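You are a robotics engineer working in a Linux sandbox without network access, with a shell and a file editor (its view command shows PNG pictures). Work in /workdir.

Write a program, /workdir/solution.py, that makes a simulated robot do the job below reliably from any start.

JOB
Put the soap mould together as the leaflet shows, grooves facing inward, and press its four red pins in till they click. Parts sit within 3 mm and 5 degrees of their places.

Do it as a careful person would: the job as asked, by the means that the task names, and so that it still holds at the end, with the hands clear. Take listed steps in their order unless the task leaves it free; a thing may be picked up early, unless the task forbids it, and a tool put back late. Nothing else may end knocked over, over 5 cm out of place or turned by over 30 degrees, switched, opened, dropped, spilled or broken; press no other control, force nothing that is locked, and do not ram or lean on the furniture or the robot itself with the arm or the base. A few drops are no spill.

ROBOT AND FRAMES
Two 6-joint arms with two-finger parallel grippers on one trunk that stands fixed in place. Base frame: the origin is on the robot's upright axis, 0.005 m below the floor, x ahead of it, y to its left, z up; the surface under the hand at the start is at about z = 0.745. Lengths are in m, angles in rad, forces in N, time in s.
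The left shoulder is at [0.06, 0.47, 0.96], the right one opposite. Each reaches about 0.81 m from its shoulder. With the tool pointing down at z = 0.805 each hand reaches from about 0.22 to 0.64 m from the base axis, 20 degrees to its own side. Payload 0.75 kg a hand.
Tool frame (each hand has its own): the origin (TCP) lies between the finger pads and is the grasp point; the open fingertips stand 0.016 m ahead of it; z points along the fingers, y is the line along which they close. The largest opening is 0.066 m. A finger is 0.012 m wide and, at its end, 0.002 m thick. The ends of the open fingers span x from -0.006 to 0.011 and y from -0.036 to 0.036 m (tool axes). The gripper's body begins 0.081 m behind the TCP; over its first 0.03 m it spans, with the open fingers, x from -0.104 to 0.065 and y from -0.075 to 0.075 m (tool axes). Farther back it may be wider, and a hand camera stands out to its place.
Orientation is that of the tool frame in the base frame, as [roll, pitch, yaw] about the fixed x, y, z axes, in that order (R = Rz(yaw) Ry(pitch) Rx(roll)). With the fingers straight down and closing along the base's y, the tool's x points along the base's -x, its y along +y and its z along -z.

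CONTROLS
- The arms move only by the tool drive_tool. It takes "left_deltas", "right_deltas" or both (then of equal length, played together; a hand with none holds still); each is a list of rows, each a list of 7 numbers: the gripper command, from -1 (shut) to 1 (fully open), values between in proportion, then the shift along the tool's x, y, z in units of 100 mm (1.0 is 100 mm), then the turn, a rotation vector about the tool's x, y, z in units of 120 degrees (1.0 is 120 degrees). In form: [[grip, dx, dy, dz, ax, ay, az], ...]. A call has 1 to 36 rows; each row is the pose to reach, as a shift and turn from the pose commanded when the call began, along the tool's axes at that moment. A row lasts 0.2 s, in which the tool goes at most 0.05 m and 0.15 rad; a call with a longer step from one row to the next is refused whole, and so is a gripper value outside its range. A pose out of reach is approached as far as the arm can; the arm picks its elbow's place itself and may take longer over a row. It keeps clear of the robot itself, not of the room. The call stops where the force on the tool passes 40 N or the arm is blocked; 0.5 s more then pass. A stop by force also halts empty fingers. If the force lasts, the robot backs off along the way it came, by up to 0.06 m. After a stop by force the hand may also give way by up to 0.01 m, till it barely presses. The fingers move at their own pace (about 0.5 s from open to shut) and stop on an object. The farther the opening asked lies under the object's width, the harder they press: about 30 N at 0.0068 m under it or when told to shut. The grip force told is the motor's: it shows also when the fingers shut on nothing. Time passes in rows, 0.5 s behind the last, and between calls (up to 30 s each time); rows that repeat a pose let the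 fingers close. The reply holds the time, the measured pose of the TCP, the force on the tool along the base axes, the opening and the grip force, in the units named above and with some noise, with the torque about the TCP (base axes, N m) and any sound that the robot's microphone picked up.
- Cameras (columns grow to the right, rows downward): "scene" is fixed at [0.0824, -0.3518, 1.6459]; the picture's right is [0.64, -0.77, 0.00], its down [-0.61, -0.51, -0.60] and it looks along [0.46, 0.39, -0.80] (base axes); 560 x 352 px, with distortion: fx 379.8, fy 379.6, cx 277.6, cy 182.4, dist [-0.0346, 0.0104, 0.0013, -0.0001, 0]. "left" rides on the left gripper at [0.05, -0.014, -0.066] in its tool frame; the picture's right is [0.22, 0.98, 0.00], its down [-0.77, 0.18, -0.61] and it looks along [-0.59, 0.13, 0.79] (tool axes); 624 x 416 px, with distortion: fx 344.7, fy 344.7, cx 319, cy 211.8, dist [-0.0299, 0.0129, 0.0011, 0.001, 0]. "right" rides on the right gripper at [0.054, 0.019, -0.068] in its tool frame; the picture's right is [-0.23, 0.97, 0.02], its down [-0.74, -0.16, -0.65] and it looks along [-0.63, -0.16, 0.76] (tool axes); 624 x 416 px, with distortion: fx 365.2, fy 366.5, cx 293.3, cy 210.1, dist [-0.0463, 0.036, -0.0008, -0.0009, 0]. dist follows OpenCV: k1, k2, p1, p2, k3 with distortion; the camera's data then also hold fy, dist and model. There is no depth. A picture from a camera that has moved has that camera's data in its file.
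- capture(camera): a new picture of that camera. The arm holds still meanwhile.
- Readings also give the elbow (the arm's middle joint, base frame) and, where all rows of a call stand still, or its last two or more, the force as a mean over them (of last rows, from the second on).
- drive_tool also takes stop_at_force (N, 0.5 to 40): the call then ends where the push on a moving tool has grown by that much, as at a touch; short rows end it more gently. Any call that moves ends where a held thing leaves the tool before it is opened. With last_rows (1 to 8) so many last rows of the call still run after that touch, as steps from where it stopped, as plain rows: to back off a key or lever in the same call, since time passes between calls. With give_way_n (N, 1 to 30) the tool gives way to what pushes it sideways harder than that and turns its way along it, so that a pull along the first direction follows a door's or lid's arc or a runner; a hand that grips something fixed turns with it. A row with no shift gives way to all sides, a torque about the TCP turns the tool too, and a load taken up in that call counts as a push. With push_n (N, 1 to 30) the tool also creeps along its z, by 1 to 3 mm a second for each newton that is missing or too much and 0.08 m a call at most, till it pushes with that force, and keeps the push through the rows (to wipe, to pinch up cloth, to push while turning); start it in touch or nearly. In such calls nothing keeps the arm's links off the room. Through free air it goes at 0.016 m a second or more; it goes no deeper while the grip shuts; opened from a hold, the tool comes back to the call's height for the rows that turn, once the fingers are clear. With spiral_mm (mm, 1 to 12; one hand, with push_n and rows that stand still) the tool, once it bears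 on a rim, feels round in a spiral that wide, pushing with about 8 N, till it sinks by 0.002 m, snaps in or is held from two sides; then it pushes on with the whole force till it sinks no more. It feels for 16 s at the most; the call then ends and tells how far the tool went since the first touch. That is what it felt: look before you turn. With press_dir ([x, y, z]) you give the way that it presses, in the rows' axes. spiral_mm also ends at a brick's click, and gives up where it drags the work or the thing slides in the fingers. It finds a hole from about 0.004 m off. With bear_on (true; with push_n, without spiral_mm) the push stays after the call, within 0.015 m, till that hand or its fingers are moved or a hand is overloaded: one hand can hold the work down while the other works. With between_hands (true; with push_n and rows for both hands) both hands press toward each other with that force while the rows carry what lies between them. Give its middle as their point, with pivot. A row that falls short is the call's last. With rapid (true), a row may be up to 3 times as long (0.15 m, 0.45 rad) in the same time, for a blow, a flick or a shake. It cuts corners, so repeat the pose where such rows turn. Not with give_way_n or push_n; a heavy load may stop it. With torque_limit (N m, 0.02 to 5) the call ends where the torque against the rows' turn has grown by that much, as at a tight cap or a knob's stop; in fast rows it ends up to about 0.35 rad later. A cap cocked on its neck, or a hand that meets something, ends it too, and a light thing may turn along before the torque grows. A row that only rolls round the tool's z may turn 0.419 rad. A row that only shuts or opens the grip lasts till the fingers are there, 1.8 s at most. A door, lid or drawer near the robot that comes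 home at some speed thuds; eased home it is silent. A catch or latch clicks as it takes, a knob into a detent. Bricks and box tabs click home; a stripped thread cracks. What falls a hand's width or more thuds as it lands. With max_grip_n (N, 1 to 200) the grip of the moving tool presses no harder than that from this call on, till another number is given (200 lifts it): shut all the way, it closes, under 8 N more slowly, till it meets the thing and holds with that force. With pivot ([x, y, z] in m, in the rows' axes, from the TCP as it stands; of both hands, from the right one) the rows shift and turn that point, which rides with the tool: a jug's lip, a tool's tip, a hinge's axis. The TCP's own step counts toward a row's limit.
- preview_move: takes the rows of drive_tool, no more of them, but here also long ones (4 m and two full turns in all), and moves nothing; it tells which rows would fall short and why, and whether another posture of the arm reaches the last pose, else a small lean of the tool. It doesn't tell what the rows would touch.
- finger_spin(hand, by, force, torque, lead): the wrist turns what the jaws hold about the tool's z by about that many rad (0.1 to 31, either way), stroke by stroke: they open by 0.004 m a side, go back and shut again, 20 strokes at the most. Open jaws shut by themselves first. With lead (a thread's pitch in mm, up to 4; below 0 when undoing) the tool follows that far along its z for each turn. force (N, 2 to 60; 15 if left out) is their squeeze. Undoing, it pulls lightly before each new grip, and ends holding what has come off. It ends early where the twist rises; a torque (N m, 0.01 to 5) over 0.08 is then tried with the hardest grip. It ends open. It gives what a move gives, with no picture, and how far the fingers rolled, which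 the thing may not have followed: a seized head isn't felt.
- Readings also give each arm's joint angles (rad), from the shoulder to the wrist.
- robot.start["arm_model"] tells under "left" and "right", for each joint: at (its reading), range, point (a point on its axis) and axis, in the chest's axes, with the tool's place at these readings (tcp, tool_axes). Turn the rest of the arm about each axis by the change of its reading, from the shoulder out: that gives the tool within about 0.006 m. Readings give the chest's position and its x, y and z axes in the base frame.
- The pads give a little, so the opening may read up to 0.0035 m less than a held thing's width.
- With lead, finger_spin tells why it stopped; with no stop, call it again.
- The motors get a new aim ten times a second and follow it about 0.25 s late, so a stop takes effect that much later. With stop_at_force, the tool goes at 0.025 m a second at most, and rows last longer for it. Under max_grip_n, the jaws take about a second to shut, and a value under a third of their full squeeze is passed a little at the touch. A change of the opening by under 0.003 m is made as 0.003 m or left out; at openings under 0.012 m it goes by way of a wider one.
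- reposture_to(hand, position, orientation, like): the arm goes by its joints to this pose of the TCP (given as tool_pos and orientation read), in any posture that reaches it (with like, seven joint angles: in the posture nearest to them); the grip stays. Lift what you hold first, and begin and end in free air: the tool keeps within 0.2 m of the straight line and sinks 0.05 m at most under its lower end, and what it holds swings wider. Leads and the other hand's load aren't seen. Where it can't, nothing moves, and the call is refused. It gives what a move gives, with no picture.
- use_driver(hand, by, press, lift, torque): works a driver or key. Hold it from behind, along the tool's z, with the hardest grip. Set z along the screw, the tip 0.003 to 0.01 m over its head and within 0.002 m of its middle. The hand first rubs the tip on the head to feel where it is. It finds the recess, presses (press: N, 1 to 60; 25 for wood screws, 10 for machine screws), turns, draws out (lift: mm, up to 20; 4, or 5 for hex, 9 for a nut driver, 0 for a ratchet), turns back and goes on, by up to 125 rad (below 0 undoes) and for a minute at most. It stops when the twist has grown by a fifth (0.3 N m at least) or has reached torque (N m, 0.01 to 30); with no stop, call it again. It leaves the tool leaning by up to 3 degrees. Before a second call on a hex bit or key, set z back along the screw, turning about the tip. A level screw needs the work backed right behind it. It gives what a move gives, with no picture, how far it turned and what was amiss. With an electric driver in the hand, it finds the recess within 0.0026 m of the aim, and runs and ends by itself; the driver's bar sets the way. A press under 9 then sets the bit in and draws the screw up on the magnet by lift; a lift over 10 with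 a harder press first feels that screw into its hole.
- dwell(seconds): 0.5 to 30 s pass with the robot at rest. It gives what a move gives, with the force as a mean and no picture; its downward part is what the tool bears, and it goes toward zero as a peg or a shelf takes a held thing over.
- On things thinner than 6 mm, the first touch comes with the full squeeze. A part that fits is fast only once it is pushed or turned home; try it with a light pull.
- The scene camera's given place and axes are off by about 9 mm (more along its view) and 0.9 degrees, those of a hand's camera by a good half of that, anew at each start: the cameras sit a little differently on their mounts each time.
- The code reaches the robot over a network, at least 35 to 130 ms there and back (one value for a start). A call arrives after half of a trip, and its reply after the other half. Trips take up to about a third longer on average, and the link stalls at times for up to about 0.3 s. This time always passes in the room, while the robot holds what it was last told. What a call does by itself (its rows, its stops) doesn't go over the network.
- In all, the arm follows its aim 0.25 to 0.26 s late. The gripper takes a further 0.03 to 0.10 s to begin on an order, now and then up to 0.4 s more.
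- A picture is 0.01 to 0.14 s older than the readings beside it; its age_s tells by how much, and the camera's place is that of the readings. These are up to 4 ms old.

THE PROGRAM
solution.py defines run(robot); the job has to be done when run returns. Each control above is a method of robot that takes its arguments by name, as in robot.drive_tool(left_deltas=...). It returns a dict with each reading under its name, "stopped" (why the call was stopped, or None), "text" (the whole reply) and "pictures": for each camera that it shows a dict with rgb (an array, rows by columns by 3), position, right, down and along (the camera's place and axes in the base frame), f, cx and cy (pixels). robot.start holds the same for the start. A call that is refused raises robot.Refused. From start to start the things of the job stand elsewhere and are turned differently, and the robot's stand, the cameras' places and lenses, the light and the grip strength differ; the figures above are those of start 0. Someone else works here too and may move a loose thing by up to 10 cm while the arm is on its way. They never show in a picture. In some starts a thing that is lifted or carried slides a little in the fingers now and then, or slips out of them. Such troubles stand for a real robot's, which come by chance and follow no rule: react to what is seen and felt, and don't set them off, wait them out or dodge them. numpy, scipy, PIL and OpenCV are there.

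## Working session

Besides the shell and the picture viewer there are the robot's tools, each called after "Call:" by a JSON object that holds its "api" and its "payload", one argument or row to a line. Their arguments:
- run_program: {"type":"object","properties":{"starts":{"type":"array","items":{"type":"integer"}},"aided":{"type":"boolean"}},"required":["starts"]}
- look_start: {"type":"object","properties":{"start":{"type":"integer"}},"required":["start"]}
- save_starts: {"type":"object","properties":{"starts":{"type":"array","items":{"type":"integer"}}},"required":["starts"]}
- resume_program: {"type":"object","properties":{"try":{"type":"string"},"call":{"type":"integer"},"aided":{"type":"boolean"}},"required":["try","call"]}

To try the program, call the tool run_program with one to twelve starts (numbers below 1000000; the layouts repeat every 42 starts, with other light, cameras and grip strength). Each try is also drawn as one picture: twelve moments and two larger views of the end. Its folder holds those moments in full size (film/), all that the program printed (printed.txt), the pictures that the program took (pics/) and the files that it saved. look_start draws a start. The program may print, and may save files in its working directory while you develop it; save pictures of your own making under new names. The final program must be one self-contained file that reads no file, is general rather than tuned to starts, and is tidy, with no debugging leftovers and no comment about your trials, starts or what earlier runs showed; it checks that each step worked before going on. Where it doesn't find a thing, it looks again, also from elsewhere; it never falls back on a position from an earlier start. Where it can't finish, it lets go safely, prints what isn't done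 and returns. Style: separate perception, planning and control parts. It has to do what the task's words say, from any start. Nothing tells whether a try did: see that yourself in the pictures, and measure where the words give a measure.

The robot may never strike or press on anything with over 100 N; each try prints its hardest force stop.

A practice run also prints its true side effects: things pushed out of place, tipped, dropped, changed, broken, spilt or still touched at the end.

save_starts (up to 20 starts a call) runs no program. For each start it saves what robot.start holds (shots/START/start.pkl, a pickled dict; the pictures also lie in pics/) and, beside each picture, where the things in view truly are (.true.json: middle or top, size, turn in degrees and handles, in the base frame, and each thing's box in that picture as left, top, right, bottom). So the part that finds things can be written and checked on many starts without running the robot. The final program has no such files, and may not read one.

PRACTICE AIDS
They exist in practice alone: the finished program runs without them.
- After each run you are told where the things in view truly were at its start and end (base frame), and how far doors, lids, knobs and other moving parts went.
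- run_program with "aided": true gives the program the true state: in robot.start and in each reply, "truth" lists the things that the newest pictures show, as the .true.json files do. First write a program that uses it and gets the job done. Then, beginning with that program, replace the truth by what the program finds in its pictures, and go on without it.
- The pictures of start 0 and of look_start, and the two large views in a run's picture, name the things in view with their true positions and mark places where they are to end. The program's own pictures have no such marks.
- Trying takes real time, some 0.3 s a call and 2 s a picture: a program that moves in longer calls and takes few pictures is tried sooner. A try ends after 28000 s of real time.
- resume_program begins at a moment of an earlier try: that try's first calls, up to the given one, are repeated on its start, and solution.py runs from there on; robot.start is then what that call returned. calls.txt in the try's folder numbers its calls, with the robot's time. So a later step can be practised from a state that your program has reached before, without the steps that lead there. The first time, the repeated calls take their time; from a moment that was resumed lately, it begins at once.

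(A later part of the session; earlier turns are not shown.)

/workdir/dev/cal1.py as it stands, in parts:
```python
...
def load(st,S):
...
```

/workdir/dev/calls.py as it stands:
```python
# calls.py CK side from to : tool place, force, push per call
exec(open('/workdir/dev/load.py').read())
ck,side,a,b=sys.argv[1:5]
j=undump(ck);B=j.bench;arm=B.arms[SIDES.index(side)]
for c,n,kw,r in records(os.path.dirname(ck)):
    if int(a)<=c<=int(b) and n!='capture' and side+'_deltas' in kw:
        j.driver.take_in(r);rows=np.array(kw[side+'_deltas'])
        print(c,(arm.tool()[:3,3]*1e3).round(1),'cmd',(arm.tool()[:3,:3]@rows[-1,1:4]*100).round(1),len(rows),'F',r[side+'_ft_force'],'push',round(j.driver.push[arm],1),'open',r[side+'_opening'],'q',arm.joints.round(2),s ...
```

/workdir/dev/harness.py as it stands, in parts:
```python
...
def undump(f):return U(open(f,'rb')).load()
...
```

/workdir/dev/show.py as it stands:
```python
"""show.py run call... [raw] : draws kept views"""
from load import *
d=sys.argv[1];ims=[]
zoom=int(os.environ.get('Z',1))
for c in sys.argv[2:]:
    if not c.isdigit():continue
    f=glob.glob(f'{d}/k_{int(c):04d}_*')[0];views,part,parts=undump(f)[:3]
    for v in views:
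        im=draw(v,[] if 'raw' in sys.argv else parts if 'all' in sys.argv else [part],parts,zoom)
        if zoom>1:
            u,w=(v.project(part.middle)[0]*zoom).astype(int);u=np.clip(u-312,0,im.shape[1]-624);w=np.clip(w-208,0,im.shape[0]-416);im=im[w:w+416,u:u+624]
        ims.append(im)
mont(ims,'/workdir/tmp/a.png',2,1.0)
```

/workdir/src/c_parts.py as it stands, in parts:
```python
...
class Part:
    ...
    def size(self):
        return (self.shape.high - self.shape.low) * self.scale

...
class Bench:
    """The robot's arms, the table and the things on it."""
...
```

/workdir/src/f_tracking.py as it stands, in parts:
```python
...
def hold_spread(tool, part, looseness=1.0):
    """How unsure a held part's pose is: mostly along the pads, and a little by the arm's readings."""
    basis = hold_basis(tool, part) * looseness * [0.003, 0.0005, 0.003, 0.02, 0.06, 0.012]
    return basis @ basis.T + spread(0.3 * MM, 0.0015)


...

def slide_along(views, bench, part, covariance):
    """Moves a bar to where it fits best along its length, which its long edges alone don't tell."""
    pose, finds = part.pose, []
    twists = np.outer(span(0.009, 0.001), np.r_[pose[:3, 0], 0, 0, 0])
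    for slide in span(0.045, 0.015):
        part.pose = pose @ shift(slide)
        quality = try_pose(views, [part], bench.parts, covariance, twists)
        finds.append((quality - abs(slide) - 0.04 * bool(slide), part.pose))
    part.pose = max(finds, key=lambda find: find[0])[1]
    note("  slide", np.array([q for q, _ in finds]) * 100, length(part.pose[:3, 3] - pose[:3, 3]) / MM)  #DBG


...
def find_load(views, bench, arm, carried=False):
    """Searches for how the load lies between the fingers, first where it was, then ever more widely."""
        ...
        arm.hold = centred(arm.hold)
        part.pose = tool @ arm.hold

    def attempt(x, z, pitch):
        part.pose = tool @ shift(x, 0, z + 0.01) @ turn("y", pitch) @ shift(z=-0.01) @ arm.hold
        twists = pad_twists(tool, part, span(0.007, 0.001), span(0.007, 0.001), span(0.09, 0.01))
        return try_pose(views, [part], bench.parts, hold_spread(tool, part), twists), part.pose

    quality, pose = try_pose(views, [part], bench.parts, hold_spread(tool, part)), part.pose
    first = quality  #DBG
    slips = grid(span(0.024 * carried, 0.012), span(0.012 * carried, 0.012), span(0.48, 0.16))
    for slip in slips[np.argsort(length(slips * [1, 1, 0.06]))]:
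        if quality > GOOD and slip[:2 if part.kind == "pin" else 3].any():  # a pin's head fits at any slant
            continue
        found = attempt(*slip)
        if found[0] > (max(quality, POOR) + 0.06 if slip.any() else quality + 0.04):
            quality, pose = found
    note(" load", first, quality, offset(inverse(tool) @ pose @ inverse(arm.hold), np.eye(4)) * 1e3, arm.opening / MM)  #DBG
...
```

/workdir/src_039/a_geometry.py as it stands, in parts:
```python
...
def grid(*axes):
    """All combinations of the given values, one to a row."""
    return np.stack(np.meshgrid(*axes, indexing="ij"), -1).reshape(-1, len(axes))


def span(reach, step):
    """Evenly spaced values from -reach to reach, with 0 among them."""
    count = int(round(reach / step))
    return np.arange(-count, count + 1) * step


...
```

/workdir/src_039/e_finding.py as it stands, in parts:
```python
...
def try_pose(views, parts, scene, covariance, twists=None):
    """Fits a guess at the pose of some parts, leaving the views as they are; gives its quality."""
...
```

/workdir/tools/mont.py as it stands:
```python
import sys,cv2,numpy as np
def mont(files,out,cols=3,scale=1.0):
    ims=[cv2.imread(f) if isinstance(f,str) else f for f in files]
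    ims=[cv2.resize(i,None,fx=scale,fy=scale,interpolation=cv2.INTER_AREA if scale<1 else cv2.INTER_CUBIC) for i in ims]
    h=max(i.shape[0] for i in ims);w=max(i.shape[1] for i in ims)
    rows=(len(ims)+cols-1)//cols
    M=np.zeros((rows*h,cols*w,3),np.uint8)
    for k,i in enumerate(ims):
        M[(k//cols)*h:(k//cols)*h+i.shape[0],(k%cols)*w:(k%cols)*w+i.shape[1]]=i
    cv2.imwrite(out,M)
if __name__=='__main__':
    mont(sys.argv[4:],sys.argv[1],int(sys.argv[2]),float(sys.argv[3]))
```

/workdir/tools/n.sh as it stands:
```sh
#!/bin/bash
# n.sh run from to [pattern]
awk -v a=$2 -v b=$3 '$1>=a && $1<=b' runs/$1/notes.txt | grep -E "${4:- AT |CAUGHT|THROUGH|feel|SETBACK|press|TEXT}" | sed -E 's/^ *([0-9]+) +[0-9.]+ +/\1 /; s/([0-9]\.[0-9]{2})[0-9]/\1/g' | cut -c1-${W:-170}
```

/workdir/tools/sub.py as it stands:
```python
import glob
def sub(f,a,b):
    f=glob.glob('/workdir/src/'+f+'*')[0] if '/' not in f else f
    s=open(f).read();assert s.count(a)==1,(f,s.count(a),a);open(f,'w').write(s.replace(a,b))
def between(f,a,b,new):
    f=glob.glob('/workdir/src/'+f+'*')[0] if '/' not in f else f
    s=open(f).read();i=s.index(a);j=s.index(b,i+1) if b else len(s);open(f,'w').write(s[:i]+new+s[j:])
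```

```bash
cd /workdir; W=170 tools/n.sh 042_start217 105 156 'ROUTE|SETBACK|CAUGHT|THROUGH| AT |PLACED|square|seated'; echo;  W=170 tools/n.sh 042_start222 638 650 'ROUTE|SETBACK|settle|TEXT'; echo; W=170 tools/n.sh 042_start222 960 964 'ROUTE|SETBACK|follow|slide'; echo; W=170 tools/n.sh 042_start213 918 921 'ROUTE|SETBACK|follow|slide'; echo; W=170 tools/n.sh 042_start220 599 602 'ROUTE|SETBACK|follow|slide'
```

```text
107 AT 3.99 [-0.1 1.2 5.8 -0.1 -1.0 4.8] push -0.57 
112 AT 3.99 [0.1 0.5 -3.8 0.1 -1.1 -4.0] push 0.83 
112 THROUGH long wall 0 3.90 [0.0 0.0] attempt 0
119 AT 0.00 [0.3 0.4 0.1 0.3 -1.6 -0.0] push -3.60 
119 square 1.00 [0.3 0.6 0.1 0.3 -1.4 -0.0]
124 seated long wall 0 [68.7 64.9 64.9 65.1 64.9]
124 PLACED long wall 0 False [0.6 0.3 0.2 0.5 -2.9 -0.2 0.6 -1.6 -0.0]
124 SETBACK the long wall does not sit in its place
154 seated long wall 0 [69.2 65.2 65.1 65.4 65.2]
154 PLACED long wall 0 True [0.5 0.3 0.9 0.5 -2.6 0.3 0.6 -1.7 0.6]
154 seated long wall 1 [18.7 14.7 14.9 14.9 14.0]
154 ROUTE 0.0 long wall pick L x0 z22 t-0d at [480.3 306.8]

638 ROUTE 7.3 pin pick R h59 a85u at [207.1 -46.0]
643 TEXT None ["right hand out of reach, approached as far as the arm can: row 2 (row 2: the arm would meet the robot's body; short by 0.01 m and 0.0 rad)"]
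643 settle [-2.3 -11.8 51.8 0.3 6.7 -13.1] -1.07
644 settle [1.9 0.6 3.2 -5.7 12.9 -13.0] 0.61
645 settle [1.5 0.7 1.6 -5.5 13.0 -13.8] 0.69
646 TEXT None ["right hand out of reach, approached as far as the arm can: row 2 (row 2: the arm would meet the robot's body; short by 0.00 m and 0.0 rad)"]
646 settle [0.9 -6.1 29.7 -6.5 14.3 -14.1] 1.02
647 TEXT None ["right hand out of reach, approached as far as the arm can: row 1 (row 1: the arm would meet the robot's body; short by 0.00 m and 0.0 rad)"]
647 settle [0.9 -6.1 29.7 -6.5 14.3 -14.1] -0.43
648 TEXT None ["right hand out of reach, approached as far as the arm can: row 1 (row 1: the arm would meet the robot's body; short by 0.00 m and 0.0 rad)"]
648 settle [0.9 -6.1 29.7 -6.5 14.3 -14.1] 0.52
649 TEXT None ["right hand out of reach, approached as far as the arm can: row 1 (row 1: the arm would meet the robot's body; short by 0.00 m and 0.0 rad)"]
649 settle [0.9 -6.1 29.7 -6.5 14.3 -14.1] 0.16
649 SETBACK the right hand fell short

961 ROUTE 1.3 short divider pick R x0 z22 t-15u at [366.8 -308.2]
963 follow short divider 4 0.59 [-0.6 -1.4 -0.1 -3.5 3.4 3.0]
963 follow holder 1 0.33 [0.1 -0.2 -0.0 0.0 -0.0 0.4]
963 follow short divider 1 0.46 [0.4 -0.1 -0.0 -2.5 -0.1 0.4]
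963 slide [32.0 37.7 42.2 46.6 38.0 46.8 26.4] 29.85
963 SETBACK the short divider is not where it was

918 ROUTE 1.7 short divider pick R x42 z23 t27u at [456.2 -337.4]
920 follow short divider 4 0.48 [-0.2 0.1 -0.0 0.5 12.3 -0.7]
920 follow short divider 1 0.56 [0.0 -0.1 0.0 -5.8 -6.8 0.5]
920 follow holder 1 0.20 [-1.6 -2.0 -0.0 -0.0 -0.0 -4.1]
920 follow short divider 1 0.17 [0.7 -0.5 0.0 -1.0 -0.4 12.8]
920 SETBACK the short divider is not where it was

599 ROUTE 10.3 long divider pick L x0 z19 t-63d flat at [481.8 132.3]
601 follow long divider 1 0.07 [4.1 -5.6 0.4 -18.1 -30.4 -5.8]
601 SETBACK the long divider is not where it was
```

```bash
cd /workdir; export OPENBLAS_NUM_THREADS=1; W=150 tools/n.sh 042_start213 1028 1072 ' AT |guide|shift|turn|TEXT' | head -70; python dev/calls.py runs/042_start213/ck_0982_over.pkl right 1034 1050
```

```text
1028 AT 37.26 [0.5 -0.8 22.2 0.8 0.7 28.7] push -0.24 
1028 turn [2.3 -2.2 17.4 -14.1 -20.7 5.3] 2
1029 shift [1.0 1.3 -1.8] [0.1 0.2 -0.1 0.1 -0.2 -0.0]
1030 guide 5.00 [0.4 -0.2 14.8 0.7 -0.7 20.2] -0.02
1030 shift [0.2 0.8 -4.0] [-0.2 -0.3 0.1 0.0 -0.1 0.0]
1031 guide 5.00 [0.0 0.1 10.0 0.4 -0.5 15.9] -0.13
1031 shift [0.2 0.5 -4.2] [-1.1 -1.5 -0.9 0.0 -0.0 0.0]
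1032 guide 5.00 [0.8 -0.0 6.2 1.1 -0.4 11.9] -0.70
1034 AT 37.26 [0.4 0.6 7.3 0.6 -0.9 12.0] push -0.70 
1034 shift [-2.4 -3.0 -8.6] [0.4 -1.0 0.5 -0.1 0.3 -0.0]
1035 guide 2.20 [-0.8 0.4 0.3 -0.5 -0.9 4.4] -0.76
1035 shift [2.3 2.5 6.5] [0.2 -0.5 -0.0 0.1 -0.2 0.2]
1036 guide 2.20 [-2.3 -1.4 0.1 -2.0 -1.9 5.7] -0.62
1036 shift [1.8 2.1 2.1] [0.0 -0.1 -0.0 -0.0 0.0 -0.0]
1037 guide 2.20 [0.5 1.0 4.7 0.8 0.0 9.8] 0.05
1037 shift [0.2 0.1 -2.1] [-0.1 -1.9 0.3 0.1 -0.1 -0.0]
1038 guide 2.20 [0.7 0.9 2.7 1.0 0.0 8.2] 0.35
1038 shift [-0.6 -0.1 4.9] [0.4 -0.8 0.3 0.1 -0.2 0.1]
1039 guide 2.20 [0.3 0.7 2.3 0.6 -0.3 8.1] -1.36
1039 shift [-0.0 -0.1 1.7] [0.7 -1.2 0.4 0.0 -0.1 -0.0]
1040 guide 2.20 [-1.4 0.1 0.8 -1.0 -0.8 7.9] -2.70
1040 shift [0.5 0.5 -2.6] [1.4 -2.0 -0.2 -0.0 0.1 0.0]
1041 guide 2.20 [-1.1 0.8 1.9 -0.7 -0.2 9.0] -1.57
1041 shift [5.3 -4.2 0.9] [-0.4 0.2 0.1 0.0 -0.1 -0.6]
1042 guide 2.20 [-0.6 2.4 2.2 -0.3 -0.0 9.4] -1.78
1042 shift [1.9 -2.0 6.0] [-0.1 0.1 0.3 0.1 -0.2 -0.2]
1043 guide 2.20 [0.8 -0.6 2.2 1.2 -3.3 10.0] -3.13
1043 shift [-2.1 -2.3 -9.4] [-0.4 0.4 -0.2 -0.1 0.2 -0.2]
1044 guide -2.80 [2.5 0.4 1.6 2.9 -2.6 7.5] -2.70
1044 shift [-0.9 -1.2 -2.8] [-1.5 2.2 0.1 0.0 -0.1 -0.0]
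1045 guide -2.80 [1.4 0.0 -0.7 1.8 -3.0 5.2] -2.43
1045 shift [-0.4 -0.5 -6.9] [-1.3 1.6 0.8 -0.0 0.1 -0.0]
1046 guide -2.80 [3.3 0.5 -1.2 3.5 -2.8 2.8] -0.17
1046 shift [-5.5 4.1 2.6] [0.1 -0.2 0.1 0.1 -0.3 0.6]
1047 guide -2.80 [2.9 -0.2 -1.2 3.2 -2.4 2.5] -1.51
1047 shift [-2.0 1.0 -5.2] [-0.0 -0.4 0.4 0.1 -0.1 0.2]
1048 guide -2.80 [2.0 -0.7 -2.4 2.3 -2.0 1.2] 0.53
1050 AT 37.26 [2.6 -0.6 -0.4 2.7 -1.7 2.1] push 0.53 
1050 shift [0.6 5.1 14.6] [-0.5 0.1 1.1 0.3 -0.6 0.2]
1051 guide 5.00 [-3.2 1.6 -0.6 -3.1 1.0 5.6] -1.93
1051 shift [7.6 -3.6 8.6] [-0.0 -0.1 -0.2 0.1 -0.1 -0.8]
1052 guide 5.00 [-1.8 3.5 4.2 -1.6 1.0 11.3] -3.08
1056 AT 37.26 [2.3 -0.3 26.5 2.4 -0.1 30.5] push 1.03 
1056 shift [-0.7 -0.8 -0.4] [0.5 -0.5 0.2 -0.5 -0.3 0.4]
1057 shift [-5.7 5.2 -7.8] [-0.2 0.1 0.1 -0.0 0.1 0.8]
1058 guide 5.00 [1.2 -3.4 18.3 1.3 -1.0 22.3] 0.89
1058 shift [-2.2 2.7 -5.0] [0.2 0.5 0.0 -0.0 0.0 0.0]
1059 guide 5.00 [-1.4 -0.0 9.4 -1.3 2.1 14.3] -0.39
1059 shift [2.3 2.8 -0.2] [0.4 -0.3 -0.0 0.1 -0.2 0.2]
1060 guide 5.00 [-0.8 -0.4 4.9 -0.7 2.2 10.7] 0.14
1060 shift [0.7 0.7 0.1] [0.0 -0.2 -0.0 0.0 0.0 -0.0]
1061 guide 5.00 [0.0 -0.1 5.1 0.2 2.8 10.9] 0.55
1063 AT 37.26 [-0.0 -0.1 6.2 0.1 2.9 11.0] push 0.55 
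1063 shift [0.8 0.5 -3.2] [-0.1 0.2 -0.1 0.1 -0.1 -0.0]
1064 guide 2.20 [0.5 0.1 2.7 0.7 3.2 7.9] 0.19
1064 shift [-0.0 -0.5 3.5] [-0.1 -0.1 -0.1 0.0 -0.1 -0.1]
1065 guide 2.20 [0.1 0.3 2.3 0.3 3.4 7.6] -1.54
1065 shift [-2.4 -2.0 -10.0] [1.2 -2.0 -0.1 -0.1 0.2 -0.1]
1066 guide -2.80 [0.6 1.8 -0.1 0.8 4.0 4.1] -1.60
1066 shift [0.6 0.7 4.5] [1.5 -0.8 -1.8 0.1 -0.2 0.2]
1067 guide -2.80 [-0.1 0.7 -0.5 0.1 3.2 4.1] -1.82
1067 shift [-0.1 -0.1 1.5] [1.6 -1.1 -2.6 0.0 -0.1 0.0]
1068 guide -2.80 [-0.6 0.1 -1.0 -0.4 2.8 4.0] -2.60
1068 shift [0.6 0.8 -7.2] [0.2 -3.4 -1.0 -0.0 0.1 -0.2]
1069 guide -2.80 [0.7 1.8 -0.2 0.9 4.0 3.9] -0.34
1069 shift [2.6 -6.5 3.8] [0.3 0.1 -0.3 0.1 -0.2 -0.4]
1070 guide -2.80 [0.4 2.7 -1.8 0.5 4.0 1.9] -1.83
1072 AT 37.26 [0.1 2.9 -0.4 0.2 4.0 2.5] push -1.83 
1072 shift [1.9 -3.1 12.4] [-0.1 -0.1 0.1 0.1 -0.3 -0.2]
1035 [502.4 -23.7 843.3] cmd [-2.5 -2.9 -8.6] 2 F [2.9, 2.7, 2.2] push -0.8 open 0.0017 q [ 0.88  0.82  1.11 -0.41  0.81 -2.39] None
1036 [501.6 -25.  844.3] cmd [2.4 2.4 6.5] 2 F [-6.8, -9.5, 0.2] push -0.6 open 0.0017 q [ 0.88  0.82  1.1  -0.4   0.83 -2.39] None
1037 [503.6 -22.2 848.5] cmd [1.8 2.  2.1] 1 F [-7.3, -10.6, 0.7] push 0.0 open 0.0017 q [ 0.88  0.83  1.08 -0.4   0.84 -2.4 ] None
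1038 [503.9 -22.1 846.8] cmd [ 0.2  0.1 -2.1] 1 F [-7.9, -10.8, 1.3] push 0.4 open 0.0017 q [ 0.88  0.83  1.08 -0.4   0.84 -2.4 ] None
1039 [503.6 -22.5 846.6] cmd [-0.6 -0.2  4.9] 1 F [-4.3, -5.7, -0.1] push -1.4 open 0.0017 q [ 0.88  0.83  1.08 -0.4   0.85 -2.4 ] None
1040 [502.5 -23.3 846.1] cmd [ 0.  -0.2  1.7] 1 F [-5.5, -7.6, -1.6] push -2.7 open 0.0017 q [ 0.88  0.83  1.08 -0.39  0.85 -2.41] None
1041 [502.6 -22.7 847.2] cmd [ 0.5  0.5 -2.6] 1 F [-6.0, -9.0, -0.4] push -1.6 open 0.0017 q [ 0.88  0.83  1.07 -0.39  0.86 -2.41] None
1042 [502.9 -22.  847.6] cmd [ 5.2 -4.3  0.8] 2 F [-7.4, -8.4, -0.6] push -1.8 open 0.0017 q [ 0.88  0.83  1.07 -0.38  0.86 -2.42] None
1043 [505.4 -24.5 848.1] cmd [ 2.  -2.1  5.9] 2 F [-5.5, -6.2, -2.0] push -3.1 open 0.0017 q [ 0.87  0.83  1.07 -0.38  0.86 -2.44] None
1044 [506.4 -23.7 846. ] cmd [-2.2 -2.1 -9.4] 2 F [4.1, 5.7, 0.6] push -2.7 open 0.0017 q [ 0.87  0.83  1.08 -0.38  0.84 -2.43] None
1045 [505.5 -24.4 843.7] cmd [-0.9 -1.1 -2.8] 1 F [3.9, 6.1, 0.8] push -2.4 open 0.0017 q [ 0.87  0.83  1.09 -0.39  0.83 -2.42] None
1046 [506.8 -23.8 841.7] cmd [-0.4 -0.3 -6.9] 2 F [4.4, 5.8, 2.7] push -0.2 open 0.0017 q [ 0.87  0.83  1.1  -0.4   0.81 -2.41] None
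1047 [506.4 -23.8 841.5] cmd [-5.4  4.1  2.7] 2 F [6.5, 6.7, 1.2] push -1.5 open 0.0017 q [ 0.87  0.83  1.1  -0.4   0.81 -2.4 ] None
1048 [505.4 -23.9 840.2] cmd [-2.1  1.2 -5.1] 2 F [5.6, 5.2, 3.7] push 0.5 open 0.0017 q [ 0.88  0.83  1.1  -0.41  0.81 -2.39] None
```

```bash
cd /workdir/dev; export OPENBLAS_NUM_THREADS=1; python show.py ../runs/042_start210 252; sed -n '/^def try_pose/,/^def /p' ../src/d_* ../src/e_*
```

```text
def try_pose(views, parts, scene, covariance, twists=None):
    """Fits a guess at the pose of some parts, leaving the views as they are; gives its quality."""
    poses, pose = [view.pose for view in views], parts[0].pose
    if twists is not None:
        move_together(parts, nudge(pose, best_twist(views, parts, scene, twists, pose[:3, 3], 24)))
    quality = fit(views, scene, [(parts, covariance)]).quality()
    for view, pose in zip(views, poses):
        view.pose = pose
    return quality


def sliding_twists(pose, along, across, yaw, lean=0.0):
```

View /workdir/tmp/a.png

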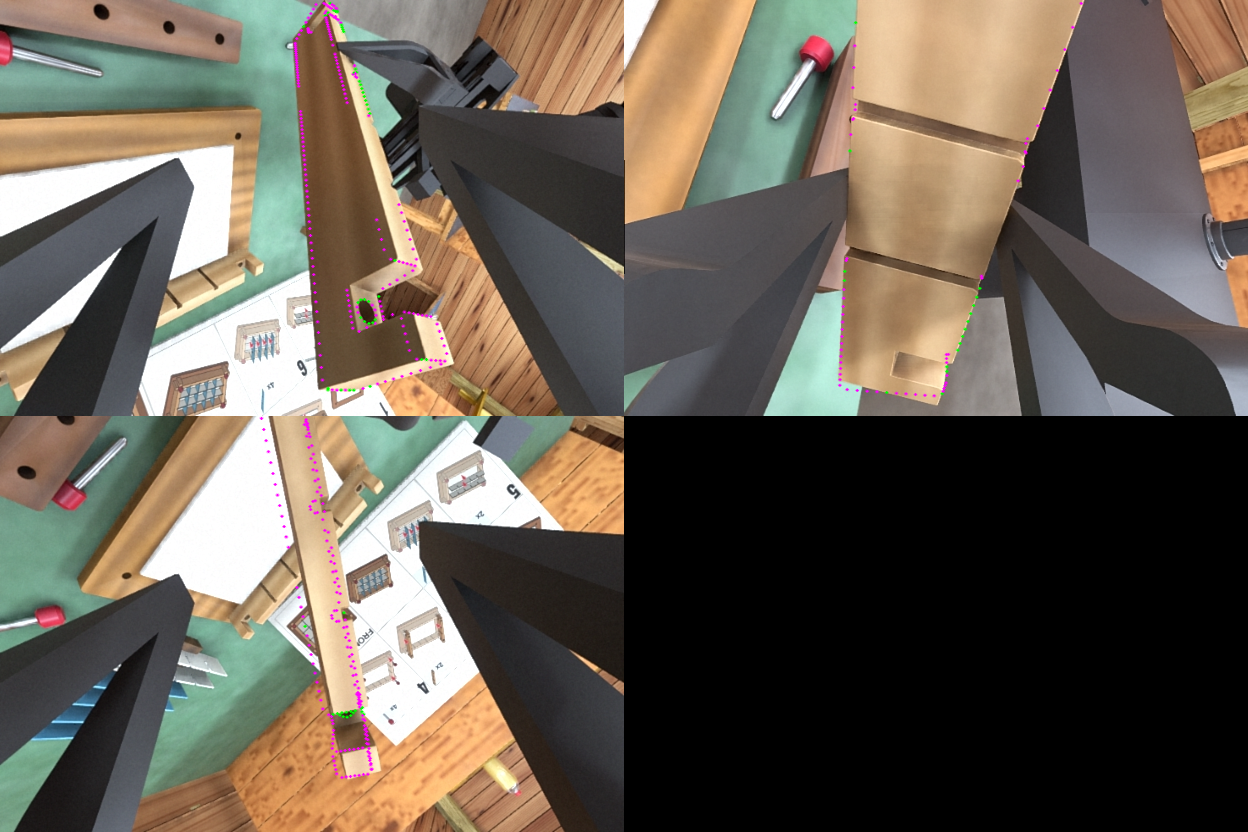

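```bash
cd /workdir; export OPENBLAS_NUM_THREADS=1; cat > tmp/e.py <<'E'
exec(open('tools/sub.py').read())
sub('f_','''def slide_along(''','''def cocking_twists(part):
    """Twists of a bar that is gripped from edge to edge, and so may have rolled between the pads."""
    steps = grid(span(0.003, 0.001), span(0.002, 0.001), span(0.003, 0.001), span(0.3, 0.02), [0], [0])
    steps[:, 1] += steps[:, 3] * part.size[2] / 2
    return steps @ np.kron(np.eye(2), part.pose[:3, :3].T)


def slide_along(''')
sub('f_','''    quality, pose = try_pose(views, [part], bench.parts, hold_spread(tool, part)), part.pose
''','''    cocked = cocking_twists(part) if arm.opening > 0.03 else None
    quality, pose = try_pose(views, [part], bench.parts, hold_spread(tool, part), cocked), part.pose
''')
E
python tmp/e.py; cat > tmp/s3.py <<'E'
exec(open('/workdir/dev/load.py').read())
for f in sorted(glob.glob('runs/0[34]*/k_*_hold.pkl')):
    try:views,part,parts=undump(f)
    except Exception:continue
    arm=views[1].arm
    if arm.opening<.03 or not arm.load:continue
    b=Bench([],0);b.parts=parts
    t=time.time();print(f[5:],part.kind,find_load(views,b,arm),round(time.time()-t,1),flush=True)
E
python tmp/s3.py 2>&1 | cut -c1-140 | tail -60
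```

```text
   0    0.0  load 0.372 0.372 [-0.1 -0.2 0.0 -8.3 -0.8 -3.0] 37.500
036_start26/k_1231_hold.pkl short divider True 0.3
   0    0.0  load 0.490 0.490 [-0.0 -0.0 -0.0 0.3 0.0 0.0] 40.300
036_start28/k_0135_hold.pkl long wall True 0.1
   0    0.0  load 0.599 0.599 [0.0 -0.1 0.0 0.0 0.0 0.1] 42.600
038_start150/k_0260_hold.pkl long wall True 0.1
   0    0.0  load 0.692 0.692 [0.0 0.0 -0.0 0.1 -0.1 0.0] 36.500
039_start179/k_0949_hold.pkl short divider True 0.1
   0    0.0  load 0.532 0.532 [0.0 -2.3 -0.3 -178.6 1.1 3.9] 43.200
042_start210/k_0252_hold.pkl long wall True 0.1
   0    0.0  load 0.495 0.495 [-0.0 -2.0 -0.3 -172.1 -2.5 4.4] 43.200
042_start210/k_0262_hold.pkl long wall True 0.1
   0    0.0  load 0.646 0.646 [0.0 -2.0 -0.2 -173.3 -4.4 0.4] 43.200
042_start210/k_0272_hold.pkl long wall True 0.1
   0    0.0  load 0.440 0.440 [-0.1 -2.1 -0.4 -173.3 -5.9 2.2] 43.200
042_start210/k_0283_hold.pkl long wall True 0.4
   0    0.0  load 0.636 0.636 [-0.3 -2.2 -0.1 -171.8 -9.7 1.0] 43.200
042_start210/k_0294_hold.pkl long wall True 0.1
   0    0.0  load 0.558 0.558 [-0.0 0.0 0.0 -0.3 -0.0 -0.0] 43.000
042_start210/k_0304_hold.pkl long wall True 0.1
   0    0.0  load 0.497 0.497 [-0.0 0.0 -0.0 0.8 -0.1 0.6] 35.700
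042_start216/k_1036_hold.pkl short divider True 0.1
```

```bash
cd /workdir; du -s --block-size=1M runs/* | awk '{split($2,a,"[/_]"); s[a[2]]+=$1} END {for (k in s) if (s[k]>300) print k, s[k]}' | sort; rm -rf runs/03[3-9]_*/pics runs/04[0-2]_*/pics; df -h . | tail -1; python tools/build.py
```

```text
029 449
033 706
034 601
036 12111
038 10213
039 11476
042 11875
/dev/vda        252G   44G   38G  55% /
{}
3258 lines
```

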